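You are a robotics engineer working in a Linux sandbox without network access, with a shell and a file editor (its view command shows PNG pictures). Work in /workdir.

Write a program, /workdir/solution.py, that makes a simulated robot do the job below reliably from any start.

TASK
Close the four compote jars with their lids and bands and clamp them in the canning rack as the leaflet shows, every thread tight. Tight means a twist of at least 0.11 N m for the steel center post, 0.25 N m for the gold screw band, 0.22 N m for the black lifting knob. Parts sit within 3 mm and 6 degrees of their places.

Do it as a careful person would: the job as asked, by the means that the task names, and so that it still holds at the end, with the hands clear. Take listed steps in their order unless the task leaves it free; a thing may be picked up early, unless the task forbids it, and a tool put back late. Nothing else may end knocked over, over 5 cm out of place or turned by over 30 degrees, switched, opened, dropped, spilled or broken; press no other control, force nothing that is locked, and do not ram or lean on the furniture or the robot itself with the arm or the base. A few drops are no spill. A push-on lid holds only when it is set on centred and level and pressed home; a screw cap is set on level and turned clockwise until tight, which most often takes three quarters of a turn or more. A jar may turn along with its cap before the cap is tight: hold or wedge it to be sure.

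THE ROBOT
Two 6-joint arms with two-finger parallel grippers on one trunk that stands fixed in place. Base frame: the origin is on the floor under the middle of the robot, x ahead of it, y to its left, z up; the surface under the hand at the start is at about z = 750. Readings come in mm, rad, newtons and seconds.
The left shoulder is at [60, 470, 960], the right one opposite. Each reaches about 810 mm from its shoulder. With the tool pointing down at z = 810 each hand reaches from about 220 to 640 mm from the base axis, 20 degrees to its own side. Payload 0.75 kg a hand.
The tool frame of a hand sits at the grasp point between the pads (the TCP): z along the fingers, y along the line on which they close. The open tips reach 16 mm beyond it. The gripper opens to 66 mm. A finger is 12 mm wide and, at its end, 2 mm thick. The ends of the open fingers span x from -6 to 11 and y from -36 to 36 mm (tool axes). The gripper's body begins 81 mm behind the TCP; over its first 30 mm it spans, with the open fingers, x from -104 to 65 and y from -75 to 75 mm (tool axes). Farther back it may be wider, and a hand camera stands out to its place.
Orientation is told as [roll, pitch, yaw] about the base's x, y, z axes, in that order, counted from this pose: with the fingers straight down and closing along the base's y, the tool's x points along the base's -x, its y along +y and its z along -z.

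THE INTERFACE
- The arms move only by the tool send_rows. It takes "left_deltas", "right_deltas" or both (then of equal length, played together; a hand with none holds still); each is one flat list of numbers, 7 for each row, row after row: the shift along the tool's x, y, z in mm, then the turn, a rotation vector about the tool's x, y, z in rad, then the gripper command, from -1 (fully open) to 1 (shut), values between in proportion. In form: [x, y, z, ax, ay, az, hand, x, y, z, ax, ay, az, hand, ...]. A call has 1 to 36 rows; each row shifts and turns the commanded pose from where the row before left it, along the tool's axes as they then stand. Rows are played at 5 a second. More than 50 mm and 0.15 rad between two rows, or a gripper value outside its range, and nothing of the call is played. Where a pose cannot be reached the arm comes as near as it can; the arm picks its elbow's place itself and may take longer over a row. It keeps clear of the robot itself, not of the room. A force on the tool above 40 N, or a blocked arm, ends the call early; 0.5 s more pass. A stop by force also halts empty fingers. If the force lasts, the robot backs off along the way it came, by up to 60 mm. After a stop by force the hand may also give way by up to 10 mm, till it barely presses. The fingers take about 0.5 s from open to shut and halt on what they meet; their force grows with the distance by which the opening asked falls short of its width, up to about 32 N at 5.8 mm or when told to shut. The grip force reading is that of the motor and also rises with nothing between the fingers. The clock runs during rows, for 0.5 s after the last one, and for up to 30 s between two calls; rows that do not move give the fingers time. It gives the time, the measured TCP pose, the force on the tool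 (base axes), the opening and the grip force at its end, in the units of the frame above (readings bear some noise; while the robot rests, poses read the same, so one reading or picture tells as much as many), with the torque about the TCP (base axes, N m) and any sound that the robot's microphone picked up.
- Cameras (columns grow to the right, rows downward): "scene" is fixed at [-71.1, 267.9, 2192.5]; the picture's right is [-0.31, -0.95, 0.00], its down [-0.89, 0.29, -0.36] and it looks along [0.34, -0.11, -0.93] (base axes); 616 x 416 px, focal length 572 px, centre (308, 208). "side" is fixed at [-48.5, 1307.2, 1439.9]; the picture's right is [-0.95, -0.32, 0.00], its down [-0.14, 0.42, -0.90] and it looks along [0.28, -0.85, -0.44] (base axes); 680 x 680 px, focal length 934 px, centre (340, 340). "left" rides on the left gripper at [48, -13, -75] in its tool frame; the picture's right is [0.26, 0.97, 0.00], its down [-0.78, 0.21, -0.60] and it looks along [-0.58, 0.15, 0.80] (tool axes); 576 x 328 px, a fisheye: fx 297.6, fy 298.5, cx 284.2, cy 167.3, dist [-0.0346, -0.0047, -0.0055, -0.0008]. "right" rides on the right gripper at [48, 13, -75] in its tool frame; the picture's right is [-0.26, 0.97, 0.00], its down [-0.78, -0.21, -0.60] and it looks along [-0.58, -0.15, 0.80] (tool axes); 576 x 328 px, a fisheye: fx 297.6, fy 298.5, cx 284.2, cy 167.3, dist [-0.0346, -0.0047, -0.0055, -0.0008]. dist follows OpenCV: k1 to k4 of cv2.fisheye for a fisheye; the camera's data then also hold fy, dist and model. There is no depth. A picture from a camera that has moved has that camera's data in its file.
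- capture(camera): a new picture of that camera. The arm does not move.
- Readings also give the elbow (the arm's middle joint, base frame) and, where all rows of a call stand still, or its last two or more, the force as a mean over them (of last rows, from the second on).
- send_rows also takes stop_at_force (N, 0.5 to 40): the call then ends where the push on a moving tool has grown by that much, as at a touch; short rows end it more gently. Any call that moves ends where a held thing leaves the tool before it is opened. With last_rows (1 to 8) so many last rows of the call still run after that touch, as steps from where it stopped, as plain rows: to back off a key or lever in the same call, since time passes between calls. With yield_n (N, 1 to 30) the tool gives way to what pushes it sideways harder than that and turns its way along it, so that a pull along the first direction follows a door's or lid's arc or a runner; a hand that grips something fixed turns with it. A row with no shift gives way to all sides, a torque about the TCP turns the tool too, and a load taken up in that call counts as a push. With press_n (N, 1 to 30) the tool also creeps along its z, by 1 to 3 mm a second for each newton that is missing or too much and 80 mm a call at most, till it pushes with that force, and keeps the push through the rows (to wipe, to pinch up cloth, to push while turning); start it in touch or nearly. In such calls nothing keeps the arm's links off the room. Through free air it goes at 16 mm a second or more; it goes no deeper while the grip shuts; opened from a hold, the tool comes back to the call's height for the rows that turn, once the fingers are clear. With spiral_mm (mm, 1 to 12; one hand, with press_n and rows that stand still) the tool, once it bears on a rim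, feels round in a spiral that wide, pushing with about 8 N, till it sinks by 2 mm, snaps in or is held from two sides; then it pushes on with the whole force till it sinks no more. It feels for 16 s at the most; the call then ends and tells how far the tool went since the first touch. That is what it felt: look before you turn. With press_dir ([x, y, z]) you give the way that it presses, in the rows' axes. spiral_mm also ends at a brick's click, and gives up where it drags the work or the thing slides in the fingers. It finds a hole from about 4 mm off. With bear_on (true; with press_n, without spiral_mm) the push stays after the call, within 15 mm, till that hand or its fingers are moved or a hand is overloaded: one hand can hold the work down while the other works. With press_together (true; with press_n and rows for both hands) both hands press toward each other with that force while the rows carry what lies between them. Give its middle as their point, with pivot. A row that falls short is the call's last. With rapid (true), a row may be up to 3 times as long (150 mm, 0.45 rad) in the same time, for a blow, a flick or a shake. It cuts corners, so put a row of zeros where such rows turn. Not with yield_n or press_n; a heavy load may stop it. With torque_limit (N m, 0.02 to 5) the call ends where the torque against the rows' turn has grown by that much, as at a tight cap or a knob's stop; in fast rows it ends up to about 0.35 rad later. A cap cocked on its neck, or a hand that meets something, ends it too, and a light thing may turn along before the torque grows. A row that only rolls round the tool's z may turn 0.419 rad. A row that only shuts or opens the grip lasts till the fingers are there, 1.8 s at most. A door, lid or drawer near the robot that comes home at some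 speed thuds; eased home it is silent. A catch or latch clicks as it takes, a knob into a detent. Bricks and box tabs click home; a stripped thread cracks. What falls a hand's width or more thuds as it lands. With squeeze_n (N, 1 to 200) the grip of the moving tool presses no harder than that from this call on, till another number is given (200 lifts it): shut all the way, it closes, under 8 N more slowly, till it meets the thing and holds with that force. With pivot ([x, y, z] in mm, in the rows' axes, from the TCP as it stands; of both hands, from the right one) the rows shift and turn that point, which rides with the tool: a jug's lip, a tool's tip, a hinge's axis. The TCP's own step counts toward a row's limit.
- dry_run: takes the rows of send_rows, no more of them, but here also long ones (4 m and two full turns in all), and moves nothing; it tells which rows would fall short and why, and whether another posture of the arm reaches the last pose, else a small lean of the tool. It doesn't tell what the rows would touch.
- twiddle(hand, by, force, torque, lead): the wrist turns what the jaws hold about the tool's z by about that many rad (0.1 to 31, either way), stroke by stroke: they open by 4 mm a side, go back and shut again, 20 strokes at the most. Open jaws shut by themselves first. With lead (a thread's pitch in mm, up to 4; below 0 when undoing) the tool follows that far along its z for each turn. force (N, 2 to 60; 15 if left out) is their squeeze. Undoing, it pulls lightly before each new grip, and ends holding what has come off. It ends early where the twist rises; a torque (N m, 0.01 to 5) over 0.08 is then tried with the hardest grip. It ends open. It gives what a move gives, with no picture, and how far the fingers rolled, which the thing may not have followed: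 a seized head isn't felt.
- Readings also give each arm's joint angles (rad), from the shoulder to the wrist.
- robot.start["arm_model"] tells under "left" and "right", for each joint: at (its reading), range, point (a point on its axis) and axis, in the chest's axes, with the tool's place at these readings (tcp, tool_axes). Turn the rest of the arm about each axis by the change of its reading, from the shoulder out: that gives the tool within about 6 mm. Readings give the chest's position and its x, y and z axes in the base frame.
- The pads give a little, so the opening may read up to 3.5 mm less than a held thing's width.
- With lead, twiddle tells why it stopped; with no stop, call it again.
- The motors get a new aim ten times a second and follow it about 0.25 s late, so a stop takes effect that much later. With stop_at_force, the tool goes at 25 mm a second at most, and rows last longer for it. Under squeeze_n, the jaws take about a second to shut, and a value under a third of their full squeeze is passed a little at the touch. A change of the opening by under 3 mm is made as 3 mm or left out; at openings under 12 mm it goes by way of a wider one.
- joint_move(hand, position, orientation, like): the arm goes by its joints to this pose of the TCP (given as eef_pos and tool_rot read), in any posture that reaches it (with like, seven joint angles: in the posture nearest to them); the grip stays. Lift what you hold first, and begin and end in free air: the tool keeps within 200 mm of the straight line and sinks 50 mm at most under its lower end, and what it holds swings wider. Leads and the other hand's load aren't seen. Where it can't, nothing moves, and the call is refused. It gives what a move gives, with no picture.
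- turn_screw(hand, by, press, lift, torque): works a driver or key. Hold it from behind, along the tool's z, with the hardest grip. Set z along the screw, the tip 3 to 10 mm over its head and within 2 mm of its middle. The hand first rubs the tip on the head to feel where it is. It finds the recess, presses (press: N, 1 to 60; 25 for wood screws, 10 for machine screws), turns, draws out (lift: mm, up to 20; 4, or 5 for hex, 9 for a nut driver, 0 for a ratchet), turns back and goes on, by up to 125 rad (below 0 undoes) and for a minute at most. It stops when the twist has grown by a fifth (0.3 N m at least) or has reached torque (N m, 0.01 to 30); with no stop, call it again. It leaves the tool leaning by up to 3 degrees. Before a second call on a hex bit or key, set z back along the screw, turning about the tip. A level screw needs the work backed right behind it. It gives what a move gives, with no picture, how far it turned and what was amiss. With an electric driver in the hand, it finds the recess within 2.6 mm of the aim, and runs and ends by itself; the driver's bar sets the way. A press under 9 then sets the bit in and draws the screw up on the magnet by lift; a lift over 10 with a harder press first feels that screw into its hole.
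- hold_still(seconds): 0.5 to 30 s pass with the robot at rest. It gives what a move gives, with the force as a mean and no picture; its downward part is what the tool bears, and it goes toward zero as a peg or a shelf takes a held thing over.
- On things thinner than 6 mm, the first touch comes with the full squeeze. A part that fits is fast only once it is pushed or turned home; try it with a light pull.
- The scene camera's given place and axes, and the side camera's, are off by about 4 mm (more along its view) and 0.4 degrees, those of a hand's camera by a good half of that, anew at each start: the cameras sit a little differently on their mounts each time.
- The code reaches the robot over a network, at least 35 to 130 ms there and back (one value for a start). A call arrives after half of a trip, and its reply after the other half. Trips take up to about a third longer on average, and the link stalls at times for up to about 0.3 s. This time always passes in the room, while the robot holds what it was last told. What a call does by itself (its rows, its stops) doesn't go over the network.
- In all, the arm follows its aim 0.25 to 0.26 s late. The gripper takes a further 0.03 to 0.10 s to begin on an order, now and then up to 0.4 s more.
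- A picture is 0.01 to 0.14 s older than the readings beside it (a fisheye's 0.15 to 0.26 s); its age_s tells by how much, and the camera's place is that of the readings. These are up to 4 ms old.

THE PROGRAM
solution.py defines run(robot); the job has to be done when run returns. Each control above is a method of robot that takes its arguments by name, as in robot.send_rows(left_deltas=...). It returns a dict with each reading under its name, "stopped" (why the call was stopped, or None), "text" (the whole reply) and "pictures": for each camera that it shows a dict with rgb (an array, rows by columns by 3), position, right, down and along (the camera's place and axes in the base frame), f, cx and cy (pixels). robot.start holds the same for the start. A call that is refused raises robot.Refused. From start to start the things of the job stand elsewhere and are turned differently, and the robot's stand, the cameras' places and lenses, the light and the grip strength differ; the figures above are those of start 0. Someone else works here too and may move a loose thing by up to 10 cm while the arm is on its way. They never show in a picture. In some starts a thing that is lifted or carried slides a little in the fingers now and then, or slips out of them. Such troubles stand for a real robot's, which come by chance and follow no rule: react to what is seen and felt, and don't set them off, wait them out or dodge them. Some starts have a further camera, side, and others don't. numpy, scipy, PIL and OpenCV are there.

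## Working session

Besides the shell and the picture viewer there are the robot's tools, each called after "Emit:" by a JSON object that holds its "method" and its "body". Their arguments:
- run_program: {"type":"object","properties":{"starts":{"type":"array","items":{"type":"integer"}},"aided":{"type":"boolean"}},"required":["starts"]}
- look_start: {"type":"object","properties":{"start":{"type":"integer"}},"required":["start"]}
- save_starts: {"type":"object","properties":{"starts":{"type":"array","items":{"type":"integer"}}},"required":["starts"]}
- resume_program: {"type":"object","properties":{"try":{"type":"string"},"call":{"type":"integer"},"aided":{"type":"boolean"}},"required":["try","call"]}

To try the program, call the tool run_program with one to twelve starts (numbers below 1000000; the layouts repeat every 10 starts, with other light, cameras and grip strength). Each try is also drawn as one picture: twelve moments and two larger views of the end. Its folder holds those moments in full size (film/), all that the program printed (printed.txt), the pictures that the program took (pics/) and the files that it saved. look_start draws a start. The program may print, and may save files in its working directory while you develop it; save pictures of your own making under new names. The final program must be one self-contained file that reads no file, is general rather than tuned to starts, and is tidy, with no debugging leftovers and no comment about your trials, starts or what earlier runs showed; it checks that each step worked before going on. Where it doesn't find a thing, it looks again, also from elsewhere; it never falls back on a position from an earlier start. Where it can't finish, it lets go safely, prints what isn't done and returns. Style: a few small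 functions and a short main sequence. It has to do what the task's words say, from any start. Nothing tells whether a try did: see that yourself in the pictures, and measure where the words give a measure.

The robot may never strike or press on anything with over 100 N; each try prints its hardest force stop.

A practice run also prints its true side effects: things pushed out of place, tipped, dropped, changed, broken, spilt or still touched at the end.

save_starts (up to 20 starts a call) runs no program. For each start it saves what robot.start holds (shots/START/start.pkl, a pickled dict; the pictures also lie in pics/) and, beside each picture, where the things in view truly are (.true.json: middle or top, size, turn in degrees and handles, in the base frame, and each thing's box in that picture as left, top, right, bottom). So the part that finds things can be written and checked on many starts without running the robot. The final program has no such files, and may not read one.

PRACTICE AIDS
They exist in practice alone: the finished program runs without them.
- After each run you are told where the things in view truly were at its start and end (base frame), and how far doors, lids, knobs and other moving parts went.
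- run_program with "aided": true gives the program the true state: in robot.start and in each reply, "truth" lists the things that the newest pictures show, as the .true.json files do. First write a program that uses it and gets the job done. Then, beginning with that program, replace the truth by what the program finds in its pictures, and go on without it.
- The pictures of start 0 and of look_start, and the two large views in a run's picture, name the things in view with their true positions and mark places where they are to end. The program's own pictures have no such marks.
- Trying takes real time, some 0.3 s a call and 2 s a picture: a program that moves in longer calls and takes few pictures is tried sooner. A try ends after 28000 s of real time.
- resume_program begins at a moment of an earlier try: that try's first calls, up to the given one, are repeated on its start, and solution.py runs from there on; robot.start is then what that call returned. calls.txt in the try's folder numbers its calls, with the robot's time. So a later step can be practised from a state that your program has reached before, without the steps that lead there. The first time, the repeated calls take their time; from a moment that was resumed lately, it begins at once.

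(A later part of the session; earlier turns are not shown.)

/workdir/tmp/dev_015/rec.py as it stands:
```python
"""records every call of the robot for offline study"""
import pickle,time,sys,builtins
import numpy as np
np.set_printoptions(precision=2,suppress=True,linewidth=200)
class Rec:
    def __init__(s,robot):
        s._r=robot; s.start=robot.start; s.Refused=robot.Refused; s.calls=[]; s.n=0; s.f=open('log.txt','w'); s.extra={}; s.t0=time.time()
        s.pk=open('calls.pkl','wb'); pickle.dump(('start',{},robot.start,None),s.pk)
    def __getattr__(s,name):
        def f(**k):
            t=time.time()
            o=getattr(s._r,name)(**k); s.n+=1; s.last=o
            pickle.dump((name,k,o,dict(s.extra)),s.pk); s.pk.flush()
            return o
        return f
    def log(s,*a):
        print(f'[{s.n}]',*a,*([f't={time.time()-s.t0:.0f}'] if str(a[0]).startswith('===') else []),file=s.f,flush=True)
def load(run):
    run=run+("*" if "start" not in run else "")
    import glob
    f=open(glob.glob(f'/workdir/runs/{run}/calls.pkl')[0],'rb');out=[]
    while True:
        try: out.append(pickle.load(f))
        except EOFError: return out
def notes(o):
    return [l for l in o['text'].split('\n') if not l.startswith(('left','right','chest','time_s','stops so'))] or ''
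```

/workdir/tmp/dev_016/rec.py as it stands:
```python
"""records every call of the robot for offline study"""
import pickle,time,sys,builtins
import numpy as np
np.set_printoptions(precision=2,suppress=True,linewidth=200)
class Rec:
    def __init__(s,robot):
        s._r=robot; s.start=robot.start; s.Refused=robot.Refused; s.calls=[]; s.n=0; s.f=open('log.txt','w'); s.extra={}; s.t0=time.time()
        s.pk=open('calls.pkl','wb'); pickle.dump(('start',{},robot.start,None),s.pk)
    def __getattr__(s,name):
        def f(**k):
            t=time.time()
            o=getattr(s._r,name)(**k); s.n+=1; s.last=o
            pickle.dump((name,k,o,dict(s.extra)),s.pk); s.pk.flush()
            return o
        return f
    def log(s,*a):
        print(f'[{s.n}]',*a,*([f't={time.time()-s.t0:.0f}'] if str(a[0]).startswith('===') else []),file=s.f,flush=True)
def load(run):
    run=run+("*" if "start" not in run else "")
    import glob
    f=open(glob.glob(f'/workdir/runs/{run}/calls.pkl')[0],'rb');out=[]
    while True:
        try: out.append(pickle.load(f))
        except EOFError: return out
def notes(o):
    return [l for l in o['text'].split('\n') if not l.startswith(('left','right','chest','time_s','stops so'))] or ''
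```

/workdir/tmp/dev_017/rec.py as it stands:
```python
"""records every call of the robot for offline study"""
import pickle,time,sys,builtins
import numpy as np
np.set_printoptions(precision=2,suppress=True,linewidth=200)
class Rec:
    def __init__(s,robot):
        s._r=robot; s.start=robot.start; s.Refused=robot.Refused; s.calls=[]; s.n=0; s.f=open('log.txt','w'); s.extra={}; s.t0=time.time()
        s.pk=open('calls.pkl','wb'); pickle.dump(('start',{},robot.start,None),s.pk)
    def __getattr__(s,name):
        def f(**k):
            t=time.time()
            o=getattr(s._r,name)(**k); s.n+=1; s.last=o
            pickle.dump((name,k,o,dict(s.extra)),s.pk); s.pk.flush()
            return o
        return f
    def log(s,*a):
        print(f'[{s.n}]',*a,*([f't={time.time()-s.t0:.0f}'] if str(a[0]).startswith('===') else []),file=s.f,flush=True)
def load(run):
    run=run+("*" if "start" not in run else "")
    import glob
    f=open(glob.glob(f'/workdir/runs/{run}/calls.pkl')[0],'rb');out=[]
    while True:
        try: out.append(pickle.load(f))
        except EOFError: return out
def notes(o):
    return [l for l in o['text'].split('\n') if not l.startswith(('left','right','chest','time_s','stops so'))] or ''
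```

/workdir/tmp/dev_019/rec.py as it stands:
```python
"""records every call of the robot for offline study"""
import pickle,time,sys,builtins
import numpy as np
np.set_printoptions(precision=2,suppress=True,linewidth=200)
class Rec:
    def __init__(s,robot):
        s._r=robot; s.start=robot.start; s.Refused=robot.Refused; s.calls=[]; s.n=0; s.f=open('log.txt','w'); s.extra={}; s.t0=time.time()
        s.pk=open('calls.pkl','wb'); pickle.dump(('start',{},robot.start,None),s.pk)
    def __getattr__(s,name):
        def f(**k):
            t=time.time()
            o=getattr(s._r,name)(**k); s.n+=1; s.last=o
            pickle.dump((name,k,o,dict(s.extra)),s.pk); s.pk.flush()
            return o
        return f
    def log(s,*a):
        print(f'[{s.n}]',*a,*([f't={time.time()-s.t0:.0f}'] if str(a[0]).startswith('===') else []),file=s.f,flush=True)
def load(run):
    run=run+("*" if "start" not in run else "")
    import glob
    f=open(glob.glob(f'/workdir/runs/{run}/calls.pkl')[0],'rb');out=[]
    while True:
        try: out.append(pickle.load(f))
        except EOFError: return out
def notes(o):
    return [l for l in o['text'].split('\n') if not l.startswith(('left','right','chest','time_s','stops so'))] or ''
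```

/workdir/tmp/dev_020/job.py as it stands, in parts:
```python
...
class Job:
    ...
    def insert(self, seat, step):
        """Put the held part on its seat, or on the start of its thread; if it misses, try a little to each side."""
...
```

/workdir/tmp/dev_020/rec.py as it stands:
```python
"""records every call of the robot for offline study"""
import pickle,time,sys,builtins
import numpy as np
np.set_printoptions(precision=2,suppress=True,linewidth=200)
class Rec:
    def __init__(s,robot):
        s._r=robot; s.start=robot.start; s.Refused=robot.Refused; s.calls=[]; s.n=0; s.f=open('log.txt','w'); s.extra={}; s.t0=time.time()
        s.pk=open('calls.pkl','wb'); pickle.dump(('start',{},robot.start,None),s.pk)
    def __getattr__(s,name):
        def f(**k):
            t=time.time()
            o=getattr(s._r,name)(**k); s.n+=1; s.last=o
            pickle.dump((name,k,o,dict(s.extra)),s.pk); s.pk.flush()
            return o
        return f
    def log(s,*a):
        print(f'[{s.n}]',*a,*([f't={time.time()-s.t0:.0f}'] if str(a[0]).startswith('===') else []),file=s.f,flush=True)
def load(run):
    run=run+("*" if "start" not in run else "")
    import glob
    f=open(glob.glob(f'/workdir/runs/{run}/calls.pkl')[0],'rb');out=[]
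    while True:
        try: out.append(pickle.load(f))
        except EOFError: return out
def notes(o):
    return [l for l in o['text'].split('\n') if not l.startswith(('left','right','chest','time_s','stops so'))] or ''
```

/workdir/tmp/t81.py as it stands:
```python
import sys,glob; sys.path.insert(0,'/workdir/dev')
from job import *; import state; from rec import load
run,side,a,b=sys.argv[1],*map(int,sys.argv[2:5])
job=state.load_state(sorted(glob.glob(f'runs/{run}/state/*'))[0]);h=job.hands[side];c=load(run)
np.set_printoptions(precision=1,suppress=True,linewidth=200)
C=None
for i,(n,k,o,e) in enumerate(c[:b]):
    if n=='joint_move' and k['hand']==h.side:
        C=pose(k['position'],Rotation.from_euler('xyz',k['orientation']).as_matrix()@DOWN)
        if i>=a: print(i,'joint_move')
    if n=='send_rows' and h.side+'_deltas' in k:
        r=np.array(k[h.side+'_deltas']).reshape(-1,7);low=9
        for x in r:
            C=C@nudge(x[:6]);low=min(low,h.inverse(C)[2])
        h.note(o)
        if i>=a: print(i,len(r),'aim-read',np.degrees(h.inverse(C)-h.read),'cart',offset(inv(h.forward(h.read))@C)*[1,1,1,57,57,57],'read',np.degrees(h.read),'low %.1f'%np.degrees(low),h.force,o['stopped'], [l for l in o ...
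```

```bash
cd /workdir; export OMP_NUM_THREADS=1; python3 tmp/t81.py 020_start101 1 1 1020 | cut -c1-190 | tail -42; python3 - <<'E'
import sys; sys.path.insert(0,'/workdir/dev')
from rec import load
c=load('020_start101')
for i in (1013,1014,1015,1016,1017,1018):
    print(i,c[i][0],c[i][2]['text'][:300].replace('\n',' | '))
E
```

```text
644 4 aim-read [-0.1 -2.2 -0.8 -0.   0.2  0.2] cart [ -7.6  -1.2 -25.2  -0.1  -2.7   0.3] read [59.1 50.6 57.  -2.1 73.9  3.7] low 56.2 [-0.2  0.1 -1.5] None []
645 36 aim-read [-0.  -0.8 -0.3 -0.2  0.3 -0.1] cart [ 0.6 -1.  -5.3  0.2 -0.9 -0.1] read [-65.6 -17.8 116.7  -2.7  80.9   0.9] low 55.7 [ 1.5 -3.2  1. ] None []
646 4 aim-read [-0.  -0.6 -0.5  0.  -0.1 -0. ] cart [-1.7 -0.3 -4.9 -0.  -1.2  0.1] read [-70.6 -20.6 117.5  -3.   83.1   0.7] low 117.1 [ 0.6 -1.7  0. ] None []
726 21 aim-read [-0.1 -0.1 -0.1 -0.2 -0.7 -0.2] cart [-3.2 -1.5 -1.1  0.2 -0.9 -0.2] read [ 34.5  15.7 112.8  -2.6  52.1   1.1] low 112.7 [-2.1 -1.1  1.2] None []
729 19 aim-read [-0.1 -0.1  0.2 -0.1 -0.3 -0. ] cart [ 1.2 -0.1 -0.2  0.2  0.1  0. ] read [ 31.7  16.2 112.6  -2.9  51.5 -93.8] low 112.3 [0.3 0.5 1.1] None []
732 21 aim-read [-0.1 -0.  -0.1  0.  -0.3 -0.1] cart [-1.6 -0.1 -0.5 -0.1 -0.4 -0. ] read [ 34.   19.2 115.8  -3.   46.2   6.3] low 113.0 [-0.8 -1.   0.8] None []
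735 5 aim-read [-0.1  0.  -0.1  0.2 -0.6 -0.2] cart [-2.7  0.3 -0.1 -0.2 -0.7  0. ] read [ 34.1  20.4 115.8  -2.9  45.3   6.4] low 115.7 [ 0.1 -1.3  1.4] None []
736 3 aim-read [-0.  -0.   0.1 -0.1 -0.4  0.1] cart [-0.7 -0.3  0.3  0.  -0.3  0.1] read [ 34.   22.8 115.8  -2.5  42.6   5.7] low 115.8 [-0.5  0.5  2.4] None []
737 4 aim-read [-0.  -0.1  0.1 -0.1 -0.3  0.1] cart [-0.6 -0.4 -0.2  0.  -0.3  0.1] read [ 34.   23.7 115.8  -2.5  42.2   5.7] low 115.9 [0.4 0.3 1. ] None []
738 3 aim-read [-0.1 -0.1  0.1 -0.1 -0.3  0.1] cart [-0.8 -0.4 -0.3  0.  -0.3  0.1] read [ 34.   23.7 115.8  -2.5  42.2   5.7] low 115.9 [ 0.1 -0.1  4.3] None []
739 23 aim-read [ 0.1 -0.7  0.   0.1 -0.3 -0. ] cart [-2.6  0.8 -6.6 -0.2 -1.  -0. ] read [59.1 51.6 58.5 -2.7 72.3  8.7] low 58.1 [-2.6 -4.2  0.9] None []
742 3 aim-read [ 0.1 -0.8  0.2  0.1 -0.9 -0. ] cart [-4.   1.1 -6.3 -0.3 -1.4 -0.1] read [59.1 52.7 58.3 -2.7 71.   8.7] low 58.5 [-1.6 -2.9  1.8] None []
743 3 aim-read [ 0.1 -0.4  0.2  0.  -0.4 -0.3] cart [-1.3  1.1 -2.7 -0.1 -0.6 -0.3] read [59.1 53.2 58.3 -2.2 70.1  8.7] low 58.5 [-0.9 -0.9  3.8] None []
744 1 aim-read [-0.  -0.9  0.6 -0.  -0.9 -0. ] cart [-2.5  0.2 -5.4 -0.2 -1.2 -0. ] read [59.1 53.4 57.7 -2.2 70.4  8.7] low 58.3 [-2.3 -5.3  0.7] None []
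745 2 aim-read [-0.  -0.9  0.6 -0.  -0.8 -0. ] cart [-2.2  0.1 -5.4 -0.2 -1.1 -0. ] read [59.1 53.4 57.7 -2.2 70.3  8.7] low 58.3 [-1.7 -1.2  0.6] None []
746 4 aim-read [-0.1 -2.6 -0.   0.1 -0.2 -0. ] cart [ -6.4  -0.7 -25.1  -0.5  -2.8   0.2] read [59.  52.5 56.3 -2.3 74.3  8.7] low 56.2 [ 0.8  0.7 -1.4] None []
747 36 aim-read [-0.3 -0.5 -0.2 -0.2 -0.  -0.4] cart [-0.6 -2.1 -3.6  0.2 -0.8 -0.1] read [-65.4 -18.5 116.8  -2.6  80.8   1.5] low 55.1 [ 0.1 -2.5  1.1] None []
748 4 aim-read [-0.3 -0.3 -0.2  0.1 -0.6 -0.4] cart [-2.4 -0.9 -2.1 -0.1 -1.1 -0.2] read [-70.4 -21.2 117.3  -2.9  83.3   1.2] low 117.1 [ 0.3 -2.4 -0.7] None []
835 19 aim-read [ 0.5  0.   1.  -0.2 -1.3  0.2] cart [ 2.3  2.3  3.6  0.1 -0.3 -0.5] read [ 36.4   3.3 130.1  -2.5  46.4   0.4] low 118.7 [ 0.8 -0.1  0.4] None []
838 19 aim-read [-0.3  0.1  0.7 -0.1 -1.  -0.6] cart [ 1.3  1.8  3.1  0.2  0.  -0.3] read [ 33.3   4.2 131.3  -2.9  46.  -93.8] low 131.2 [-0.3 -0.6  1.3] None []
841 14 aim-read [ 0.   0.2  0.8 -0.2 -1.1  0.2] cart [ 2.   1.8  3.6  0.2 -0.  -0.1] read [ 38.4   7.6 134.2  -2.7  39.4 -41.5] low 132.3 [-0.3 -0.4  1.3] None []
844 3 aim-read [-0.   0.4  0.8 -0.2 -1.3  0.1] cart [ 2.   1.3  4.3  0.2 -0.  -0. ] read [ 36.5   8.3 135.6  -0.4  36.4 -44.6] low 135.7 [ 0.1 -0.3  1.4] None []
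845 4 aim-read [ 0.2  0.3  0.7 -0.  -1.4 -0.2] cart [ 0.6  1.7  3.7  0.3 -0.2 -0.4] read [ 36.6   8.4 135.6  -0.5  36.3 -44.3] low 136.3 [1.1 0.1 1. ] None []
846 3 aim-read [ 0.1  0.4  0.8 -0.3 -1.2  0.4] cart [2.1 2.5 4.1 0.1 0.1 0. ] read [ 36.9  12.7 136.    0.   31.6 -45.1] low 136.6 [-0.7 -0.1  1.6] None []
847 2 aim-read [ 0.1  0.5  0.6 -0.3 -0.9  0.3] cart [ 2.   2.1  3.8  0.   0.2 -0.1] read [ 36.9  13.7 136.2   0.1  30.4 -45. ] low 136.8 [ 1.3 -0.1  1.5] None []
848 4 aim-read [ 0.1  0.4  0.5 -0.2 -1.2  0.1] cart [ 0.6  1.1  3.4  0.2 -0.1 -0.1] read [ 36.9  13.7 136.3  -0.1  30.4 -44.8] low 136.8 [0.3 0.6 1.6] None []
849 4 aim-read [ 0.1  0.4  0.5  0.  -1.5 -0.1] cart [-0.6  0.5  3.1  0.4 -0.5 -0.2] read [ 36.9  13.8 136.2  -0.3  30.6 -44.5] low 136.8 [-1.3  0.5  1.3] None []
850 4 aim-read [ 0.1  0.3  0.5  0.2 -1.  -0.1] cart [ 0.3  1.5  2.8  0.1 -0.2  0. ] read [ 36.9  13.8 136.3  -0.4  30.1 -44.6] low 136.8 [-0.9 -0.4 -0.1] None []
851 3 aim-read [ 0.1  0.3  0.5 -0.1 -1.  -0.1] cart [ 0.9  1.5  2.7  0.2 -0.1 -0.3] read [ 36.9  13.9 136.2  -0.1  30.1 -44.6] low 136.8 [ 0.4 -0.5  2.3] None []
852 26 aim-read [ 0.3 -1.2  2.  -0.4 -1.4  0.6] cart [-0.6  1.5 -2.6  0.9 -0.1 -0. ] read [ 64.6  60.   44.6 -16.5  85.8 -56.9] low 45.6 [-2.  -4.4  1.5] None []
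855 2 aim-read [-0.2 -0.9  1.3  0.2 -1.5  0.3] cart [ 0.5 -1.4 -1.3  0.7 -0.8  0.3] read [ 64.4  59.5  47.7 -16.   82.5 -56.6] low 49.0 [0.4 1.5 8.1] None []
856 3 aim-read [ 0.2 -1.5  1.5 -0.1 -1.5  0.4] cart [-0.7 -1.3 -7.1  1.3 -0.7  0.2] read [ 64.   59.5  47.5 -15.7  82.2 -56.7] low 49.0 [-1.2 -1.5  0.2] None []
857 3 aim-read [ 0.4 -1.8  1.6 -0.1 -1.3  0.4] cart [ -1.3  -0.8 -10.3   1.5  -0.8   0.1] read [ 64.2  59.5  47.5 -15.7  82.1 -56.7] low 49.0 [-0.7 -0.8 -0.2] None []
858 2 aim-read [ 0.4 -2.1  2.  -0.1 -1.8  0.4] cart [ -1.3  -0.7 -10.8   1.6  -0.9   0. ] read [ 64.2  59.5  47.  -15.7  82.5 -56.7] low 49.0 [-1.7 -2.4 -1.3] None []
859 3 aim-read [ 0.4 -0.4  1.4  0.2 -1.1  0.4] cart [-3.8  3.5  2.4  0.1 -0.3 -0.2] read [ 64.2  59.4  47.6 -15.6  82.3 -56.7] low 49.0 [-0.9 -4.4  7.2] None []
860 1 aim-read [ 0.2 -1.4  1.8 -0.1 -1.6  0.5] cart [-0.7  0.  -4.8  1.1 -0.6  0.2] read [ 64.   59.5  46.4 -15.5  82.9 -57.2] low 48.2 [-1.9 -5.3  0.9] None []
861 2 aim-read [ 0.3 -1.4  1.8 -0.2 -1.4  0.5] cart [-0.9  0.6 -4.8  1.  -0.4  0.1] read [ 63.9  59.5  46.4 -15.4  82.8 -57.2] low 48.2 [-0.8 -0.7 -0.5] None []
862 4 aim-read [ 0.5 -3.   1.5  0.2 -1.2  0.4] cart [ -0.4  -2.2 -22.6   2.3  -1.6   0.4] read [ 64.6  59.7  40.6 -15.3  88.8 -57.7] low 42.0 [-0.4  1.2 -1.8] None []
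863 36 aim-read [-0.1 -1.4  0.6 -0.1 -0.6 -0. ] cart [ 1.9 -1.1 -5.2  0.5 -1.2  0.2] read [-22.9   4.5 105.5  -7.3  73.1 -16.9] low 40.4 [ 2.6 -1.7 -0.6] None []
864 21 aim-read [-0.5 -0.3 -0.  -0.  -0.7 -0.3] cart [-2.  -2.1 -1.5  0.  -1.   0.1] read [-70.3 -21.1 118.4  -2.7  82.9   1.8] low 107.1 [ 1.2 -2.  -0.5] None []
1017 36 aim-read [-0.2 -4.7  9.  -0.1 -5.  -0.1] cart [ 3.6 -2.7 -2.7  0.1 -0.7 -0.1] read [47.4 65.4 21.7 -2.8 77.7  0.8] low 30.7 [0.5 0.8 0.4] None []
1018 3 aim-read [-0.2 -4.7  9.  -0.1 -5.  -0. ] cart [ 3.2 -2.7 -3.4  0.1 -0.7 -0. ] read [47.4 65.4 21.8 -2.8 77.7  0.8] low 30.7 [0.6 1.  0.9] None []
1013 hold_still time_s: 1689.4 | left_eef_pos: [504.5, 26.2, 892.6] | left_tool_rot: [0.065, -0.225, -0.853] | left_force: [-4.6, 3.7, -0.7] | left_mean force: [-4.43, 4.48, -0.13] | left_moment: [-0.07, -0.06, 0.01] | left_finger_gap: 65.5 | left_finger_force: 0.1 | left_joint angles: [0.801, 0.984, 0.0, 0.55, -0.054, 1.379, -0.0
1014 capture taken
1015 send_rows time_s: 1697.9 | left_eef_pos: [136.7, 708.9, 1020.2] | left_tool_rot: [0.051, 0.026, 1.164] | left_force: [0.2, 2.3, -0.3] | left_moment: [0.1, -0.07, -0.01] | left_finger_gap: 65.5 | left_finger_force: 0.0 | left_joint angles: [-1.218, -0.332, 0.0, 2.047, -0.052, 1.45, -0.049] | left_elbow: [45.9, 430.8, 1263.2] | 
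1016 send_rows time_s: 1698.9 | left_eef_pos: [136.6, 708.8, 1020.2] | left_tool_rot: [0.05, 0.026, 1.168] | left_force: [0.3, 1.8, 0.0] | left_mean force: [0.58, 1.53, -0.23] | left_moment: [0.07, -0.03, -0.01] | left_finger_gap: 65.5 | left_finger_force: 0.1 | left_joint angles: [-1.218, -0.332, 0.0, 2.049, -0.052, 1.45, -0.045
1017 send_rows time_s: 1707.0 | left_eef_pos: [136.2, 708.1, 1019.9] | left_tool_rot: [0.051, 0.028, 1.169] | left_force: [0.6, 0.7, 0.3] | left_moment: [0.08, -0.05, 0.01] | left_finger_gap: 65.5 | left_finger_force: 0.0 | left_joint angles: [-1.22, -0.333, 0.0, 2.051, -0.052, 1.452, -0.045] | left_elbow: [45.9, 430.8, 1263.2] | r
1018 send_rows time_s: 1708.2 | left_eef_pos: [136.2, 708.1, 1019.9] | left_tool_rot: [0.051, 0.028, 1.169] | left_force: [0.5, 0.9, -0.4] | left_mean force: [0.46, 0.74, 0.09] | left_moment: [0.07, -0.02, -0.01] | left_finger_gap: 65.5 | left_finger_force: 0.0 | left_joint angles: [-1.22, -0.333, 0.0, 2.051, -0.052, 1.452, -0.04
```

```bash
cd /workdir; export OMP_NUM_THREADS=1; for r in 101 103 106; do echo $r; python3 tmp/t81.py 020_start$r 1 1 2000 | grep -E 'read \[ ?-(69|7)|joint_move' | cut -c1-150 | awk 'NR%2==0' | head -16; done
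```

```text
101
4 28 aim-read [-0.1 -0.8 -0.4 -0.   0.1  0. ] cart [-0.6 -0.5 -5.4  0.  -1.1  0.1] read [-71.7 -20.3 118.4   0.   81.8  -0.1] low 76.2 [ 1.  -2.7  0.5
349 4 aim-read [-0.7 -1.1  0.1  0.1 -0.1 -0.7] cart [ 1.7 -3.1 -3.9 -0.1 -1.   0.1] read [-69.7 -20.4 116.9  -3.2  82.9   1.6] low 117.0 [ 0.6 -2.   0
412 2 aim-read [-0.6 -0.7 -0.2  0.1 -0.1 -0.8] cart [-0.5 -2.5 -3.9 -0.1 -1.  -0.1] read [-69.7 -20.9 118.   -3.1  83.    1.6] low 117.8 [ 2.  -2.2 -0
527 4 aim-read [-0.2 -0.7  0.2  0.  -0.4 -0.1] cart [ 0.3 -1.  -2.3 -0.  -0.9  0.2] read [-70.3 -21.  116.4  -2.8  83.    1.2] low 116.5 [ 1.3 -1.9  0
748 4 aim-read [-0.3 -0.3 -0.2  0.1 -0.6 -0.4] cart [-2.4 -0.9 -2.1 -0.1 -1.1 -0.2] read [-70.4 -21.2 117.3  -2.9  83.3   1.2] low 117.1 [ 0.3 -2.4 -0
1052 36 aim-read [-0.4  0.2 -0.5 -0.1 -0.7 -0.5] cart [-4.5 -1.9 -1.5  0.1 -0.9 -0.1] read [-70.1 -21.6 119.2  -3.4  83.    2.2] low 91.7 [ 1.2 -1.6 -
1119 36 aim-read [-0.3 -0.3 -0.  -0.2 -0.5 -0.2] cart [-1.6 -1.7 -1.4  0.1 -0.9  0. ] read [-70.3 -21.2 118.7  -3.   82.8   1.1] low 44.9 [ 1.3 -1.8  
1148 5 aim-read [-0.4  0.3 -0.8 -0.1 -0.4 -0.1] cart [-4.8 -2.1 -2.8  0.1 -0.8  0.3] read [-70.3 -22.  119.5  -2.7  82.6   0.7] low 117.9 [ 1.2 -1.1  
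1224 25 aim-read [-0.1 -0.3 -0.5 -0.1 -0.3 -0. ] cart [-2.6 -1.  -3.8  0.1 -1.1  0.1] read [-70.7 -21.3 119.2  -2.7  82.7   1.1] low 104.0 [ 1.  -2.5 
1281 36 aim-read [-0.7 -0.  -1.2  0.   0.1 -1. ] cart [-4.4 -3.1 -6.2 -0.1 -1.  -0.2] read [-70.  -21.6 119.9  -3.3  82.2   2.2] low 87.1 [ 0.9 -2.5  
103
4 31 aim-read [-0.3 -0.9  0.3  0.1 -0.2 -0.3] cart [ 1.6 -0.7 -2.1 -0.1 -0.7  0. ] read [-71.5 -20.2 117.7  -0.1  82.1   0.2] low 71.8 [ 0.5 -2.8 -0.2
476 4 aim-read [-0.2 -1.6  0.8  0.1  0.1 -0.4] cart [ 5.4 -0.3 -3.1 -0.1 -0.7 -0.2] read [-73.3 -20.  115.4   4.3  82.5   0.1] low 116.2 [ 0.9 -2.6  0
535 36 aim-read [-0.1 -0.6 -0.1  0.  -0.3 -0.1] cart [-0.5 -0.4 -3.1 -0.  -0.9 -0. ] read [-73.  -21.4 117.3   4.3  82.6  -0. ] low 58.9 [ 0.9 -3.   0
555 15 aim-read [-0.3 -0.5 -0.4  0.1  0.   0.2] cart [-1.1 -0.6 -4.4 -0.1 -0.9  0.4] read [-73.4 -20.1 117.5   4.5  82.4  -0.8] low 112.5 [ 1.2 -2.7  
586 2 aim-read [-0.5 -1.1  0.1  0.1  0.  -0.4] cart [ 1.6 -1.6 -4.4 -0.1 -1.   0. ] read [-73.1 -20.8 116.8   4.3  82.7   0.2] low 116.9 [ 0.8 -3.1  0
1013 3 aim-read [-1.  -0.8  0.2  0.3 -0.3 -0.8] cart [ 0.5 -3.  -2.5 -0.3 -0.9  0.2] read [-72.7 -21.4 117.1   3.9  82.6   0.5] low 117.3 [ 0.9 -2.3  
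1236 36 aim-read [-1.3 -1.3  0.9  0.6 -0.6 -1.1] cart [ 2.9 -3.6 -1.6 -0.5 -1.1  0.2] read [-72.7 -21.1 117.2   3.7  82.5   0.9] low 59.0 [ 0.7 -2.5  
1487 36 aim-read [-1.6 -1.3  1.   0.6 -0.6 -1.5] cart [ 3.  -4.7 -0.7 -0.6 -0.9  0.1] read [-72.1 -20.7 116.5   3.2  82.7   1.2] low 71.8 [ 0.8 -3.4  
106
4 22 aim-read [-0.1 -0.4 -0.2  0.  -0.4  0.1] cart [-1.7 -0.2 -2.6  0.  -0.9  0.1] read [-71.7 -20.7 118.2  -0.   82.1  -0.2] low 85.9 [ 0.6 -2.6  0.2
430 5 aim-read [ 0.2 -0.3 -0.5  0.  -0.1  0.5] cart [-1.9  1.4 -3.6 -0.  -0.8  0.2] read [-74.3 -21.8 117.9   4.5  83.   -2. ] low 116.8 [ 1.3 -2.2  0
546 36 aim-read [ 0.2 -0.9 -0.4  0.   0.5  0.4] cart [ 1.2  1.5 -5.9 -0.  -0.7  0.1] read [-69.5 -18.8 117.4   4.3  80.4  -1.8] low 51.0 [ 0.5 -3.   0
608 36 aim-read [ 0.2 -0.8 -0.3 -0.   0.1  0.4] cart [-0.1  1.2 -4.8  0.  -1.   0.1] read [-69.1 -19.1 118.1   4.4  81.2  -1.7] low 50.3 [ 0.5 -2.7  0
673 4 aim-read [ 0.8 -0.3 -1.3  0.   0.8  0.8] cart [-1.9  4.  -7.6 -0.  -0.7 -0.1] read [-74.6 -21.8 119.7   4.3  81.8  -2.5] low 118.4 [ 0.3 -2.   0
913 33 aim-read [ 0.4  0.  -1.7  0.2  0.9  0.7] cart [-3.7  2.8 -8.5 -0.2 -0.7  0.1] read [-74.9 -22.4 120.3   4.2  82.   -2.5] low 62.7 [ 0.5 -1.6 -0
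1046 2 aim-read [ 0.3 -0.3 -1.6  0.1  1.1  0.6] cart [-2.4  2.5 -9.5 -0.1 -0.8  0.1] read [-74.8 -22.5 120.2   4.3  82.   -2.3] low 118.6 [ 1.2 -2.   
1210 4 aim-read [ 0.3 -0.1 -1.8  0.2  1.1  0.6] cart [-3.3  2.4 -9.6 -0.2 -0.7  0.2] read [-74.8 -22.6 120.2   4.   82.2  -2.5] low 118.4 [ 1.  -2.2 -
```

```bash
cd /workdir; export OMP_NUM_THREADS=1; awk '/=== fit lid/{s=NR} {a[NR]=$0} /does not go onto/{if(!d){for(i=s;i<=NR;i++)print a[i]; d=1}}' runs/020_start103/log.txt | grep -v -E 'settled|rack \[' | cut -c1-170 | head -75
```

```text
[552] === fit lid t=1043
[553] travel left [140.0 710.0 1020.0] top 1020.00 err [-0.67 3.27 0.94] None
[555] travel right [140.0 -710.0 1020.0] top 1020.00 err [0.07 1.20 0.58] None
[556] survey plate(546,451)0.60 band(411,-137)0.70 band(451,-49)0.68 band(515,-273)0.67 band(265,-5)0.62 lid(369,-60)0.67 collar(258,136)0.55 knob(577,-154)0.43
[557] travel right [369.2 -60.2 836.0] top 1020.58 err [-1.30 -1.56 -8.24] None
[559]   find lid 1 [372. -60. 762.] t0 0.79 19;
[559]   FIND lid [372. -60. 769.] t0 TRUE [375.0, -59.0, 769.0] t 0 
[559] move aside lid right 0 [371.5 -60.3 768.5] to [362.7 1.03 762.0] tilt 0.25 new 0.00 tool [0.00 -0.00 -1.00]
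[560] travel right [371.9 -59.6 812.0] top 827.85 err [2.51 1.14 5.69] None
[562]   again [-0.03 -0.16 -0.01] 0.78 63
[574]   gripped [0.39 -0.08 0.54] 43.20 [0.99 0.52 22.8] [-3.10 -4.60 3.00]
[575] travel right [363.3 2.08 806.8] top 811.75 err [-1.42 -3.32 -0.77] None
[577]   held [0.32 0.36 0.14 -0.31 0.03 0.00] 0.82 53 at [0.52 -0.13 22.6] gap 43.20
[581]   set down [0.42 0.08 -0.35] [1.80 2.00 8.00] axis [0.00 0.00 1.00]
[586] travel right [140.0 -710.0 1020.0] top 1020.00 err [0.98 0.41 7.35] None
[588] travel left [362.7 1.03 836.0] top 1020.94 err [-3.08 1.83 -1.05] None
[590]   find lid 1 [363.   2. 762.] t0 0.80 20;
[590]   FIND lid [363.   2. 769.] t0 TRUE [367.0, 2.0, 769.0] t 0 
[591] travel left [362.8 1.59 812.6] top 834.98 err [1.16 -5.41 5.57] None
[593]   again [0.16 -0.28 0.01] 0.79 64
[609]   gripped [0.30 1.84 -4.33] 42.90 [-1.28 0.77 18.0] [1.90 -2.40 1.50]
[610] travel left [461.2 78.6 866.9] top 884.78 err [-0.21 2.09 -1.58] None
[612]   held [0.08 -0.05 -0.08 -0.24 0.43 0.00] 0.85 52 at [-1.33 0.16 18.1] gap 42.90
[613]   lined up 0 True [-1.54 -2.30 13.0 -0.07 0.73 -0.51]
[615]   held [-0.04 -0.01 0.00 -0.61 0.48 -0.00] 0.72 44 at [-1.34 0.13 18.1] gap 42.90
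[620]   lined up 0 True [-0.41 -0.50 10.1 -0.12 0.11 -0.52]
[621]   enter [-2.07 -0.88 8.80 -0.21 0.50 -0.50] [0.80 -0.40 0.60]
[622]   down [-1.92 -0.28 8.29 -0.08 0.46 -0.20] [-0.10 -0.70 0.60]
[623]   press [0.88 0.23 4.87 0.07 -0.17 -0.20] [3.50 -4.00 6.60]
[624]   down [0.61 0.13 4.75 -0.04 -0.12 -0.23] [-0.30 0.20 6.20]
[625]   press [0.47 0.10 4.62 -0.05 -0.04 -0.23] [2.20 -2.00 10.0]
[628]   held [0.01 -0.07 -0.08 0.25 -0.25 -0.00] 0.79 48 at [-1.41 0.14 18.2] gap 42.90
[633]   lined up 1 True [-1.18 -1.02 11.2 -0.38 0.83 -0.20]
[634]   enter [-0.86 0.04 5.22 0.05 0.14 -0.13] [-2.30 2.20 0.40]
[635]   down [-1.13 -0.22 4.66 0.17 0.28 -0.09] [2.40 -2.20 8.70]
[636]   press [-1.03 -0.32 4.71 0.16 0.32 0.21] [5.10 -4.10 12.6]
[639]   held [0.03 -0.08 -0.07 0.06 -0.27 -0.00] 0.84 51 at [-1.50 0.17 18.2] gap 42.90
[651]   lined up 2 False [-2.20 -0.98 9.77 -0.44 0.87 -0.13]
[652]   enter [-1.60 -1.02 8.59 -0.44 0.81 0.05] [-2.10 2.20 0.40]
[653]   down [-1.58 -1.02 8.42 -0.43 0.80 0.05] [0.40 -0.80 0.10]
[654]   press [1.26 0.16 4.93 -0.15 0.21 0.04] [-0.90 0.20 0.50]
[655]   down [-1.11 -0.48 4.72 -0.35 0.88 0.18] [2.00 -1.70 8.20]
[656]   press [-0.67 -0.46 4.79 -0.36 0.92 0.11] [-1.00 0.40 5.60]
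[659]   held [-0.04 0.03 -0.05 -0.13 0.27 0.00] 0.79 48 at [-1.47 0.12 18.3] gap 42.90
[671]   lined up 3 False [-0.56 0.69 11.4 0.06 0.22 0.37]
[672]   enter [2.49 0.31 5.44 -0.17 -0.22 0.42] [1.50 0.50 1.00]
[673]   down [-1.37 -0.89 4.71 -0.46 0.78 0.16] [-4.50 4.30 3.20]
[674]   press [-0.56 -0.63 4.46 -0.44 0.75 0.06] [5.90 -7.20 10.9]
[677]   held [0.01 0.03 0.08 -0.04 0.03 0.00] 0.79 48 at [-1.44 0.13 18.2] gap 42.90
[681]   lined up 4 True [-0.20 -0.47 9.58 -0.38 -0.17 -0.22]
[682]   enter [0.04 -0.18 4.78 -0.19 -0.46 -0.22] [-5.00 4.90 0.00]
[683]   down [-0.80 -0.42 4.48 -0.22 -0.34 0.11] [-3.40 3.30 3.90]
[684]   press [-1.75 -0.32 4.40 -0.13 -0.08 0.18] [2.10 -0.70 10.0]
[687]   held [-0.04 0.01 -0.00 -0.39 0.36 0.00] 0.70 43 at [-1.43 0.09 18.2] gap 42.90
[691]   lined up 5 True [-1.31 0.30 11.1 0.05 0.55 0.19]
[692]   enter [-0.05 -0.70 4.44 -0.12 -0.15 0.02] [-2.80 2.20 3.50]
[693]   down [-0.73 -1.07 4.35 -0.13 0.01 -0.03] [-3.70 3.40 7.10]
[694]   press [-1.28 -1.29 4.37 -0.12 0.17 0.00] [-4.90 5.10 8.10]
[697]   held [0.02 -0.04 -0.04 0.08 -0.12 -0.00] 0.75 46 at [-1.47 0.11 18.2] gap 42.90
[709]   lined up 6 False [0.57 0.43 8.82 -0.23 -0.26 -0.27]
[710]   enter [-0.45 -0.09 4.06 -0.31 -0.09 -0.05] [-0.50 1.70 4.40]
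[711]   down [-0.80 -0.28 4.08 -0.37 -0.01 0.06] [-1.80 3.30 9.30]
[712]   press [-1.04 -0.33 4.11 -0.31 0.09 0.10] [-6.10 5.60 7.20]
[715]   held [-0.03 0.04 0.04 -0.10 0.36 0.00] 0.70 43 at [-1.43 0.09 18.2] gap 42.90
[721]   lined up 7 True [-0.32 -0.36 10.4 -0.32 -0.17 -0.23]
[722]   enter [-2.23 -0.62 5.84 -0.37 0.12 -0.18] [-0.50 0.20 0.20]
[723]   down [-2.35 -0.18 3.86 -0.35 0.08 -0.13] [1.30 -1.60 8.90]
[724]   press [-2.52 0.02 3.71 -0.39 0.11 -0.11] [-0.50 1.40 7.10]
[727]   held [0.09 -0.07 -0.13 -0.06 -0.04 -0.00] 0.72 44 at [-1.51 0.17 18.3] gap 42.90
[729]   lined up 8 True [0.09 -0.33 8.11 -0.48 0.44 -0.75]
[730]   enter [0.20 1.19 5.80 -0.46 0.21 -0.65] [2.10 -1.50 1.10]
[731]   down [-1.74 0.39 4.62 -0.16 0.65 -0.18] [0.00 0.40 3.00]
[732]   press [-1.30 0.61 4.59 -0.14 0.62 0.08] [-4.70 4.40 5.90]
[733]   down [-1.81 0.44 4.30 -0.20 0.84 -0.06] [1.90 -2.50 11.0]
[734]   press [-1.46 0.45 4.39 -0.21 0.90 -0.14] [-0.50 -2.10 9.80]
```

```bash
cd /workdir; export OMP_NUM_THREADS=1; python3 tmp/t81.py 020_start103 0 586 611 | cut -c1-180; echo; awk '/=== fit lid/{s=NR} {a[NR]=$0} /does not go onto/{if(!d){for(i=s;i<=NR;i++)print a[i]; d=1}}' runs/020_start109/log.txt | grep -v -E 'rack \[' | cut -c1-170 | head -40
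```

```text
587 36 aim-read [ 0.1 -0.5 -1.6  0.2  0.7 -0.1] cart [ -6.4   1.7 -13.   -0.2  -1.4  -0.2] read [-58.2  49.1  55.1   2.2  75.   -0.7] low 53.4 [-4.3  4.9 -0.2] None []
588 4 aim-read [ 0.1 -0.6 -1.1  0.2 -0.  -0.1] cart [ -6.5   1.6 -11.5  -0.2  -1.7  -0.2] read [-58.2  49.7  54.7   2.2  74.7  -0.7] low 53.7 [-2.5  4.9  0.5] None []
591 9 aim-read [-0.  -0.6 -0.1  0.1  0.2  0.3] cart [-1.   1.1 -5.9 -0.4 -0.3  0.3] read [-58.3  51.4  54.8   2.3  71.2  32. ] low 53.9 [ 0.  -1.9  1.7] None []
594 4 aim-read [ 0.2 -0.2 -0.4  0.1  0.3 -0. ] cart [ 0.1  2.8 -4.1 -0.3 -0.2 -0.2] read [-58.3  52.4  55.1   2.3  71.1  32.4] low 54.7 [-0.1 -0.6  2.4] None []
595 2 aim-read [ 0.2 -0.4 -0.4  0.1  0.3  0. ] cart [ 0.1  3.5 -5.7 -0.4 -0.3 -0.2] read [-58.1  52.6  55.1   2.3  71.1  32.3] low 54.7 [-1.1  1.5  1.3] None []
596 3 aim-read [ 0.3 -0.6  0.2  0.1 -0.1  0.2] cart [ 1.   3.4 -4.6 -0.4 -0.3 -0. ] read [-58.1  54.   55.7   2.3  69.2  32.3] low 55.5 [ 0.9 -0.9  0.9] None []
597 4 aim-read [ 0.3 -0.4 -0.2  0.  -0.   0.2] cart [-0.4  3.7 -4.4 -0.4 -0.5 -0.1] read [-58.1  54.1  56.1   2.4  68.9  32.4] low 55.9 [ 1.2 -1.3  1.7] None []
598 4 aim-read [ 0.3 -0.5 -0.2  0.1 -0.2 -0. ] cart [-1.5  4.5 -6.1 -0.6 -0.8 -0.3] read [-58.1  54.3  56.2   2.4  68.7  32.6] low 55.9 [-1.8  1.6  1.5] None []
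599 4 aim-read [ 0.2 -1.3 -0.5  0.1  0.1 -0.1] cart [ -3.8   5.3 -14.7  -0.9  -1.3  -0.3] read [-58.   54.3  56.4   2.4  68.1  32.6] low 55.9 [ 1.8 -4.8 -0.5] None []
600 4 aim-read [ 0.1 -1.5 -0.5 -0.1  0.1 -0.1] cart [ -4.9   5.3 -17.2  -0.9  -1.6  -0.3] read [-58.   54.2  56.4   2.3  68.1  32.6] low 55.9 [ 0.1  0.7 -1.1] None []
601 4 aim-read [ 0.2 -1.7 -0.7 -0.5  0.3  0.4] cart [ -6.4   5.  -20.1  -0.8  -2.    0. ] read [-58.   54.2  56.6   2.5  68.   32.1] low 55.9 [ 0.2  0.7 -2.1] None []
602 4 aim-read [ 0.2 -2.  -0.6 -0.   0.3  0.2] cart [ -5.9   6.4 -22.5  -1.2  -1.9  -0.1] read [-58.   54.2  56.5   1.8  68.   32.4] low 55.9 [ 0.7 -1.8 -2.3] None []
603 4 aim-read [ 0.1 -2.1 -0.6  0.2  0.3  0.2] cart [ -5.7   7.1 -23.7  -1.5  -1.9   0. ] read [-58.   54.1  56.5   1.8  67.9  32.4] low 55.9 [ 3.5 -5.3 -2.4] None []
604 4 aim-read [ 0.1 -1.8 -1.   0.4  0.6  0.2] cart [ -5.7   7.9 -22.8  -1.6  -1.7   0.1] read [-58.   53.8  56.9   1.7  67.7  32.4] low 55.9 [ 4.3 -6.7 -2.8] None []
605 4 aim-read [ 0.1 -1.8 -0.7  0.3  0.1  0.1] cart [ -6.1   7.7 -21.5  -1.6  -1.9   0. ] read [-58.   53.8  56.6   2.   68.2  32.4] low 55.9 [-0.4 -0.2 -1. ] None []
606 4 aim-read [ 0.2 -1.8 -0.7 -0.1  0.2  0.2] cart [ -5.9   6.6 -20.9  -1.2  -1.9  -0.1] read [-58.   53.7  56.6   2.4  67.7  32.4] low 55.9 [ 2.  -5.7 -0.8] None []
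607 4 aim-read [ 0.1 -0.7  0.  -0.   0.1  0. ] cart [-0.8  2.4 -7.  -0.3 -0.5 -0.1] read [-58.   54.3  55.9   2.4  68.2  32.5] low 55.9 [-1.3  2.5  0.8] None []
608 4 aim-read [ 0.1 -1.2  0.  -0.2  0.2  0. ] cart [ -2.    2.4 -11.2  -0.4  -0.9  -0.2] read [-57.9  54.7  55.9   2.3  68.7  32.5] low 55.9 [-0.6 -0.3 -1.1] None []
609 3 aim-read [ 0.1 -1.2 -0.   0.1  0.1  0.2] cart [ -2.1   3.2 -11.4  -0.7  -0.9   0.1] read [-57.9  54.7  55.9   2.   68.8  32.3] low 55.9 [ 1.9 -2.4  1.5] None []
610 26 aim-read [ 0.  -0.6 -0.3  0.2  0.1  0.1] cart [-1.8 -1.9 -7.7  0.8 -0.4  0. ] read [-44.6  48.2  51.6   1.   78.5 -75.3] low 48.9 [-0.4  1.1  1.1] None []

[626] === fit lid t=1236
[627] travel right [140.0 -710.0 1020.0] top 1020.00 err [4.40 3.27 4.82] None
[628] survey plate(592,348)0.53 band(579,-231)0.69 band(431,-279)0.67 band(517,-313)0.64 band(325,-452)0.38 lid(628,-326)0.66 collar(451,-351)0.60 knob(542,-445)0.53
[629] travel right [626.1 -326.6 836.0] top 1024.82 err [-1.63 5.19 -3.14] None
[631]   find lid 1 [ 627. -326.  762.] t0 0.79 19;
[631]   FIND lid [ 627. -326.  769.] t0 TRUE [623.0, -330.0, 769.0] t 0 
[632] travel right [627.7 -325.5 813.0] top 832.87 err [1.20 -4.95 0.81] None
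[634]   again [0.14 -0.17 -0.19] 0.80 65
[636]     settled 2
[649]     settled not
[650]   gripped [-2.34 -0.90 -3.36] 42.90 [-1.53 -0.16 19.0] [1.90 -0.30 1.50]
[651] travel right [466.5 -208.6 867.2] top 883.55 err [-1.90 -1.01 -0.68] None
[653]   held [0.18 0.05 0.42 -0.16 0.60 -0.00] 0.82 50 at [-1.70 -0.04 18.5] gap 42.90
[654]     settled 1
[654]   lined up 0 True [1.03 0.41 12.7 -0.10 -0.79 0.28]
[656]   held [-0.07 -0.02 0.09 0.46 0.16 -0.00] 0.82 51 at [-1.63 -0.04 18.5] gap 42.90
[657]     settled 1
[657]   lined up 0 True [1.15 0.10 10.1 0.26 -0.63 0.30]
[658]   enter [0.29 0.34 4.79 0.13 -0.20 0.34] [1.70 0.10 5.10]
[659]   down [0.45 0.29 4.73 0.07 -0.24 0.27] [-2.50 -2.10 10.4]
[660]   press [0.72 0.36 4.70 0.08 -0.32 0.14] [-0.90 -0.70 12.7]
[663]   held [0.14 0.03 -0.18 -0.18 -0.11 -0.00] 0.76 48 at [-1.78 -0.05 18.6] gap 42.90
[668]     settled 5
[668]   lined up 1 True [1.93 0.15 11.2 -0.22 -0.32 -0.11]
[669]   enter [1.66 0.25 7.49 -0.28 -0.07 -0.10] [-1.10 -0.20 1.10]
[670]   down [0.85 1.17 5.50 -0.08 0.22 -0.11] [-2.10 -1.50 0.90]
[671]   down [1.62 1.66 4.95 -0.00 -0.00 -0.09] [-0.10 -0.60 5.30]
[672]   press [0.80 0.89 4.65 -0.06 0.11 -0.13] [3.30 2.70 8.90]
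[675]   held [0.20 0.02 -0.16 -0.16 -0.50 0.00] 0.79 49 at [-1.97 -0.09 18.8] gap 42.90
[678]     settled 3
[678]   lined up 2 True [0.75 -0.19 10.1 -0.01 -0.64 -0.05]
[679]   enter [0.82 -0.16 6.27 -0.04 -0.50 -0.05] [-1.90 -1.40 0.00]
[680]   down [1.72 0.07 4.77 0.01 -0.72 -0.05] [-1.00 -0.90 4.70]
[681]   press [1.87 -0.02 4.61 0.02 -0.76 -0.06] [1.50 1.20 10.6]
[682]   down [1.80 0.01 4.60 0.02 -0.75 -0.06] [1.40 -0.20 9.10]
[683]   press [1.78 -0.07 4.60 0.01 -0.74 -0.06] [1.00 1.50 8.40]
[686]   held [-0.39 -0.06 0.50 0.12 0.38 -0.00] 0.82 50 at [-1.57 -0.04 18.3] gap 42.90
[688]     settled 2
[688]   lined up 3 True [0.29 0.38 8.56 0.14 -0.45 0.15]
[689]   enter [-0.32 0.04 5.19 0.02 -0.22 0.20] [-2.60 -0.90 3.30]
```

```bash
cd /workdir; for r in runs/020_start*; do echo $r $(grep -c 'settled not' $r/log.txt) $(grep -c 'settled' $r/log.txt) $(grep gripped $r/log.txt | sed -E 's/.*gripped \[([^]]*)\].*/\1/' | awk '{d=sqrt($1*$1+$2*$2+$3*$3); if(d>2.2) printf "(%.1f %.1f %.1f) ",$1,$2,$3}'); done
```

```text
runs/020_start100 5 122 (0.1 -0.2 4.6) (-1.9 -1.9 -2.0)
runs/020_start101 8 131
runs/020_start102 6 112
runs/020_start103 10 143 (-1.1 1.8 -2.6) (0.3 1.8 -4.3) (1.1 -0.6 4.8)
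runs/020_start104 6 123
runs/020_start105 4 123 (0.8 -0.5 6.1)
runs/020_start106 5 134
runs/020_start107 4 116
runs/020_start108 7 128
runs/020_start109 9 144 (-2.3 -0.9 -3.4) (-0.8 -0.5 -4.7) (-1.3 -1.0 -4.9) (-2.2 -1.5 -4.8) (-1.5 -2.4 -7.3)
```

```bash
cd /workdir; export OMP_NUM_THREADS=1; grep -B4 -A3 'held back' runs/020_start103/log.txt runs/020_start105/log.txt | cut -d/ -f2- | cut -c1-190;  python3 tmp/t81.py 020_start103 0 243 252 | cut -c1-180; python3 tmp/t81.py 020_start105 0 630 640 | cut -c1-180;  python3 tmp/t81.py 020_start105 1 630 640 | cut -c1-180
```

```text
020_start103/log.txt-[245] travel left [632.0 236.3 884.0] top 891.66 err [2.70 4.85 -8.96] None
020_start103/log.txt-[247]   find jar 2 [651. 252. 750.] t0 0.77 62;
020_start103/log.txt-[247]   FIND jar [651. 252. 781.] t0 TRUE [655.0, 251.0, 781.0] t 0 
020_start103/log.txt-[247] move aside jar left 0 [650.9 252.0 781.1] to [513.7 272.0 762.0] tilt 0.06 new 0.00 tool [0.26 0.04 -0.97]
020_start103/log.txt:[248]     held back [-13.1 -3.64 -24.0 0.02 -0.04 -0.01]
020_start103/log.txt-[248] travel left [638.7 250.3 840.6] top 875.32 err [-2.28 0.11 -9.42] None
020_start103/log.txt-[248]   print the arm was stopped on its way: trying again
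020_start103/log.txt-[248] !!! the arm was stopped on its way
--
020_start105/log.txt-[631]   sighted lid [-0.16 0.37 0.47 -0.03 -0.31 0.00] 0.72 58
020_start105/log.txt-[631] === fit band t=1237
020_start105/log.txt-[633] travel left [140.0 710.0 1020.0] top 1020.00 err [0.33 1.36 3.74] None
020_start105/log.txt-[634] survey plate(489,445)0.64 band(446,-158)0.71 band(450,-0)0.70 band(507,-266)0.69 band(248,-100)0.60 collar(362,-38)0.60 knob(263,-32)0.43
020_start105/log.txt:[635]     held back [-2.04 8.77 -25.0 -0.00 -0.01 0.01]
020_start105/log.txt-[635] travel right [247.8 -100.0 842.3] top 1011.65 err [6.62 4.08 -16.2] None
020_start105/log.txt-[635]   print the arm was stopped on its way: trying again
020_start105/log.txt-[635] !!! the arm was stopped on its way
245 18 aim-read [-0.4 -1.2 -0.7  0.1 -0.1 -0.4] cart [  3.4  -7.1 -16.6   2.    0.1  -0.1] read [-22.6  59.2  29.1   2.2  81.3 -93.4] low 28.4 [-5.8  1.7 -0.6] None []
248 16 aim-read [-0.3 -2.1 -0.2  0.1 -0.3 -0.2] cart [-11.   -5.1 -22.9   1.3  -2.3  -0.3] read [-24.3  55.7  45.1  10.7  66.1 -34.2] low 30.9 [ 7.2 -3.5 -1. ] None []
249 joint_move
250 1 aim-read [-0.  -1.1 -0.1  0.2 -0.5 -0.1] cart [ -7.8  -1.4 -11.8   0.7  -1.6  -0.2] read [-24.3  56.   44.9  10.5  66.6 -34.1] low 44.8 [-1.2 -0.7  0.4] None []
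251 2 aim-read [-0.  -1.1 -0.1  0.2 -0.5 -0.1] cart [ -7.8  -1.4 -11.8   0.7  -1.6  -0.2] read [-24.3  56.   44.9  10.5  66.6 -34.1] low 44.8 [-1.7  1.1 -0.5] None []
632 36 aim-read [-0.1 -1.6 -0.3  0.2  1.  -0.5] cart [ 3.7  0.1 -9.1 -0.2 -1.  -0.3] read [ 71.4 -19.7 117.    1.5  80.4   2.3] low 38.9 [1.2 2.2 0.7] None []
633 1 aim-read [-0.1 -1.6 -0.4  0.2  1.  -0.5] cart [ 3.5  0.2 -9.  -0.2 -0.9 -0.3] read [ 71.4 -19.8 117.    1.5  80.4   2.3] low 116.7 [1.5 2.6 0.8] None []
635 33 aim-read [ 1.4 -3.  -1.5  0.1  3.2  1.5] cart [ -7.8   9.7 -28.5  -0.   -1.3   0.1] read [ 63.   25.2 102.2  -0.9  49.1  -5.3] low 100.7 [-1.  -1.4  1.4] None []
636 joint_move
637 1 aim-read [-0.  -1.  -0.3 -0.  -0.1 -0. ] cart [-5.2 -0.8 -8.8  0.2 -1.4  0. ] read [ 63.   25.4 102.3  -0.9  49.2  -5.3] low 101.9 [ 0.9  1.  -1.4] None []
638 2 aim-read [-0.  -1.  -0.3 -0.  -0.1 -0. ] cart [-5.3 -0.8 -8.8  0.2 -1.4  0. ] read [ 63.   25.4 102.3  -0.9  49.2  -5.3] low 101.9 [ 1.7  1.9 -0.9] None []
639 5 aim-read [ 0.  -1.8 -0.7 -0.1  0.   0.3] cart [ -7.4  -1.3 -16.7   0.4  -2.4   0.3] read [63.  20.4 99.4 -0.8 57.2 -5.7] low 98.7 [ 0.3  0.9 -2.4] None []
```

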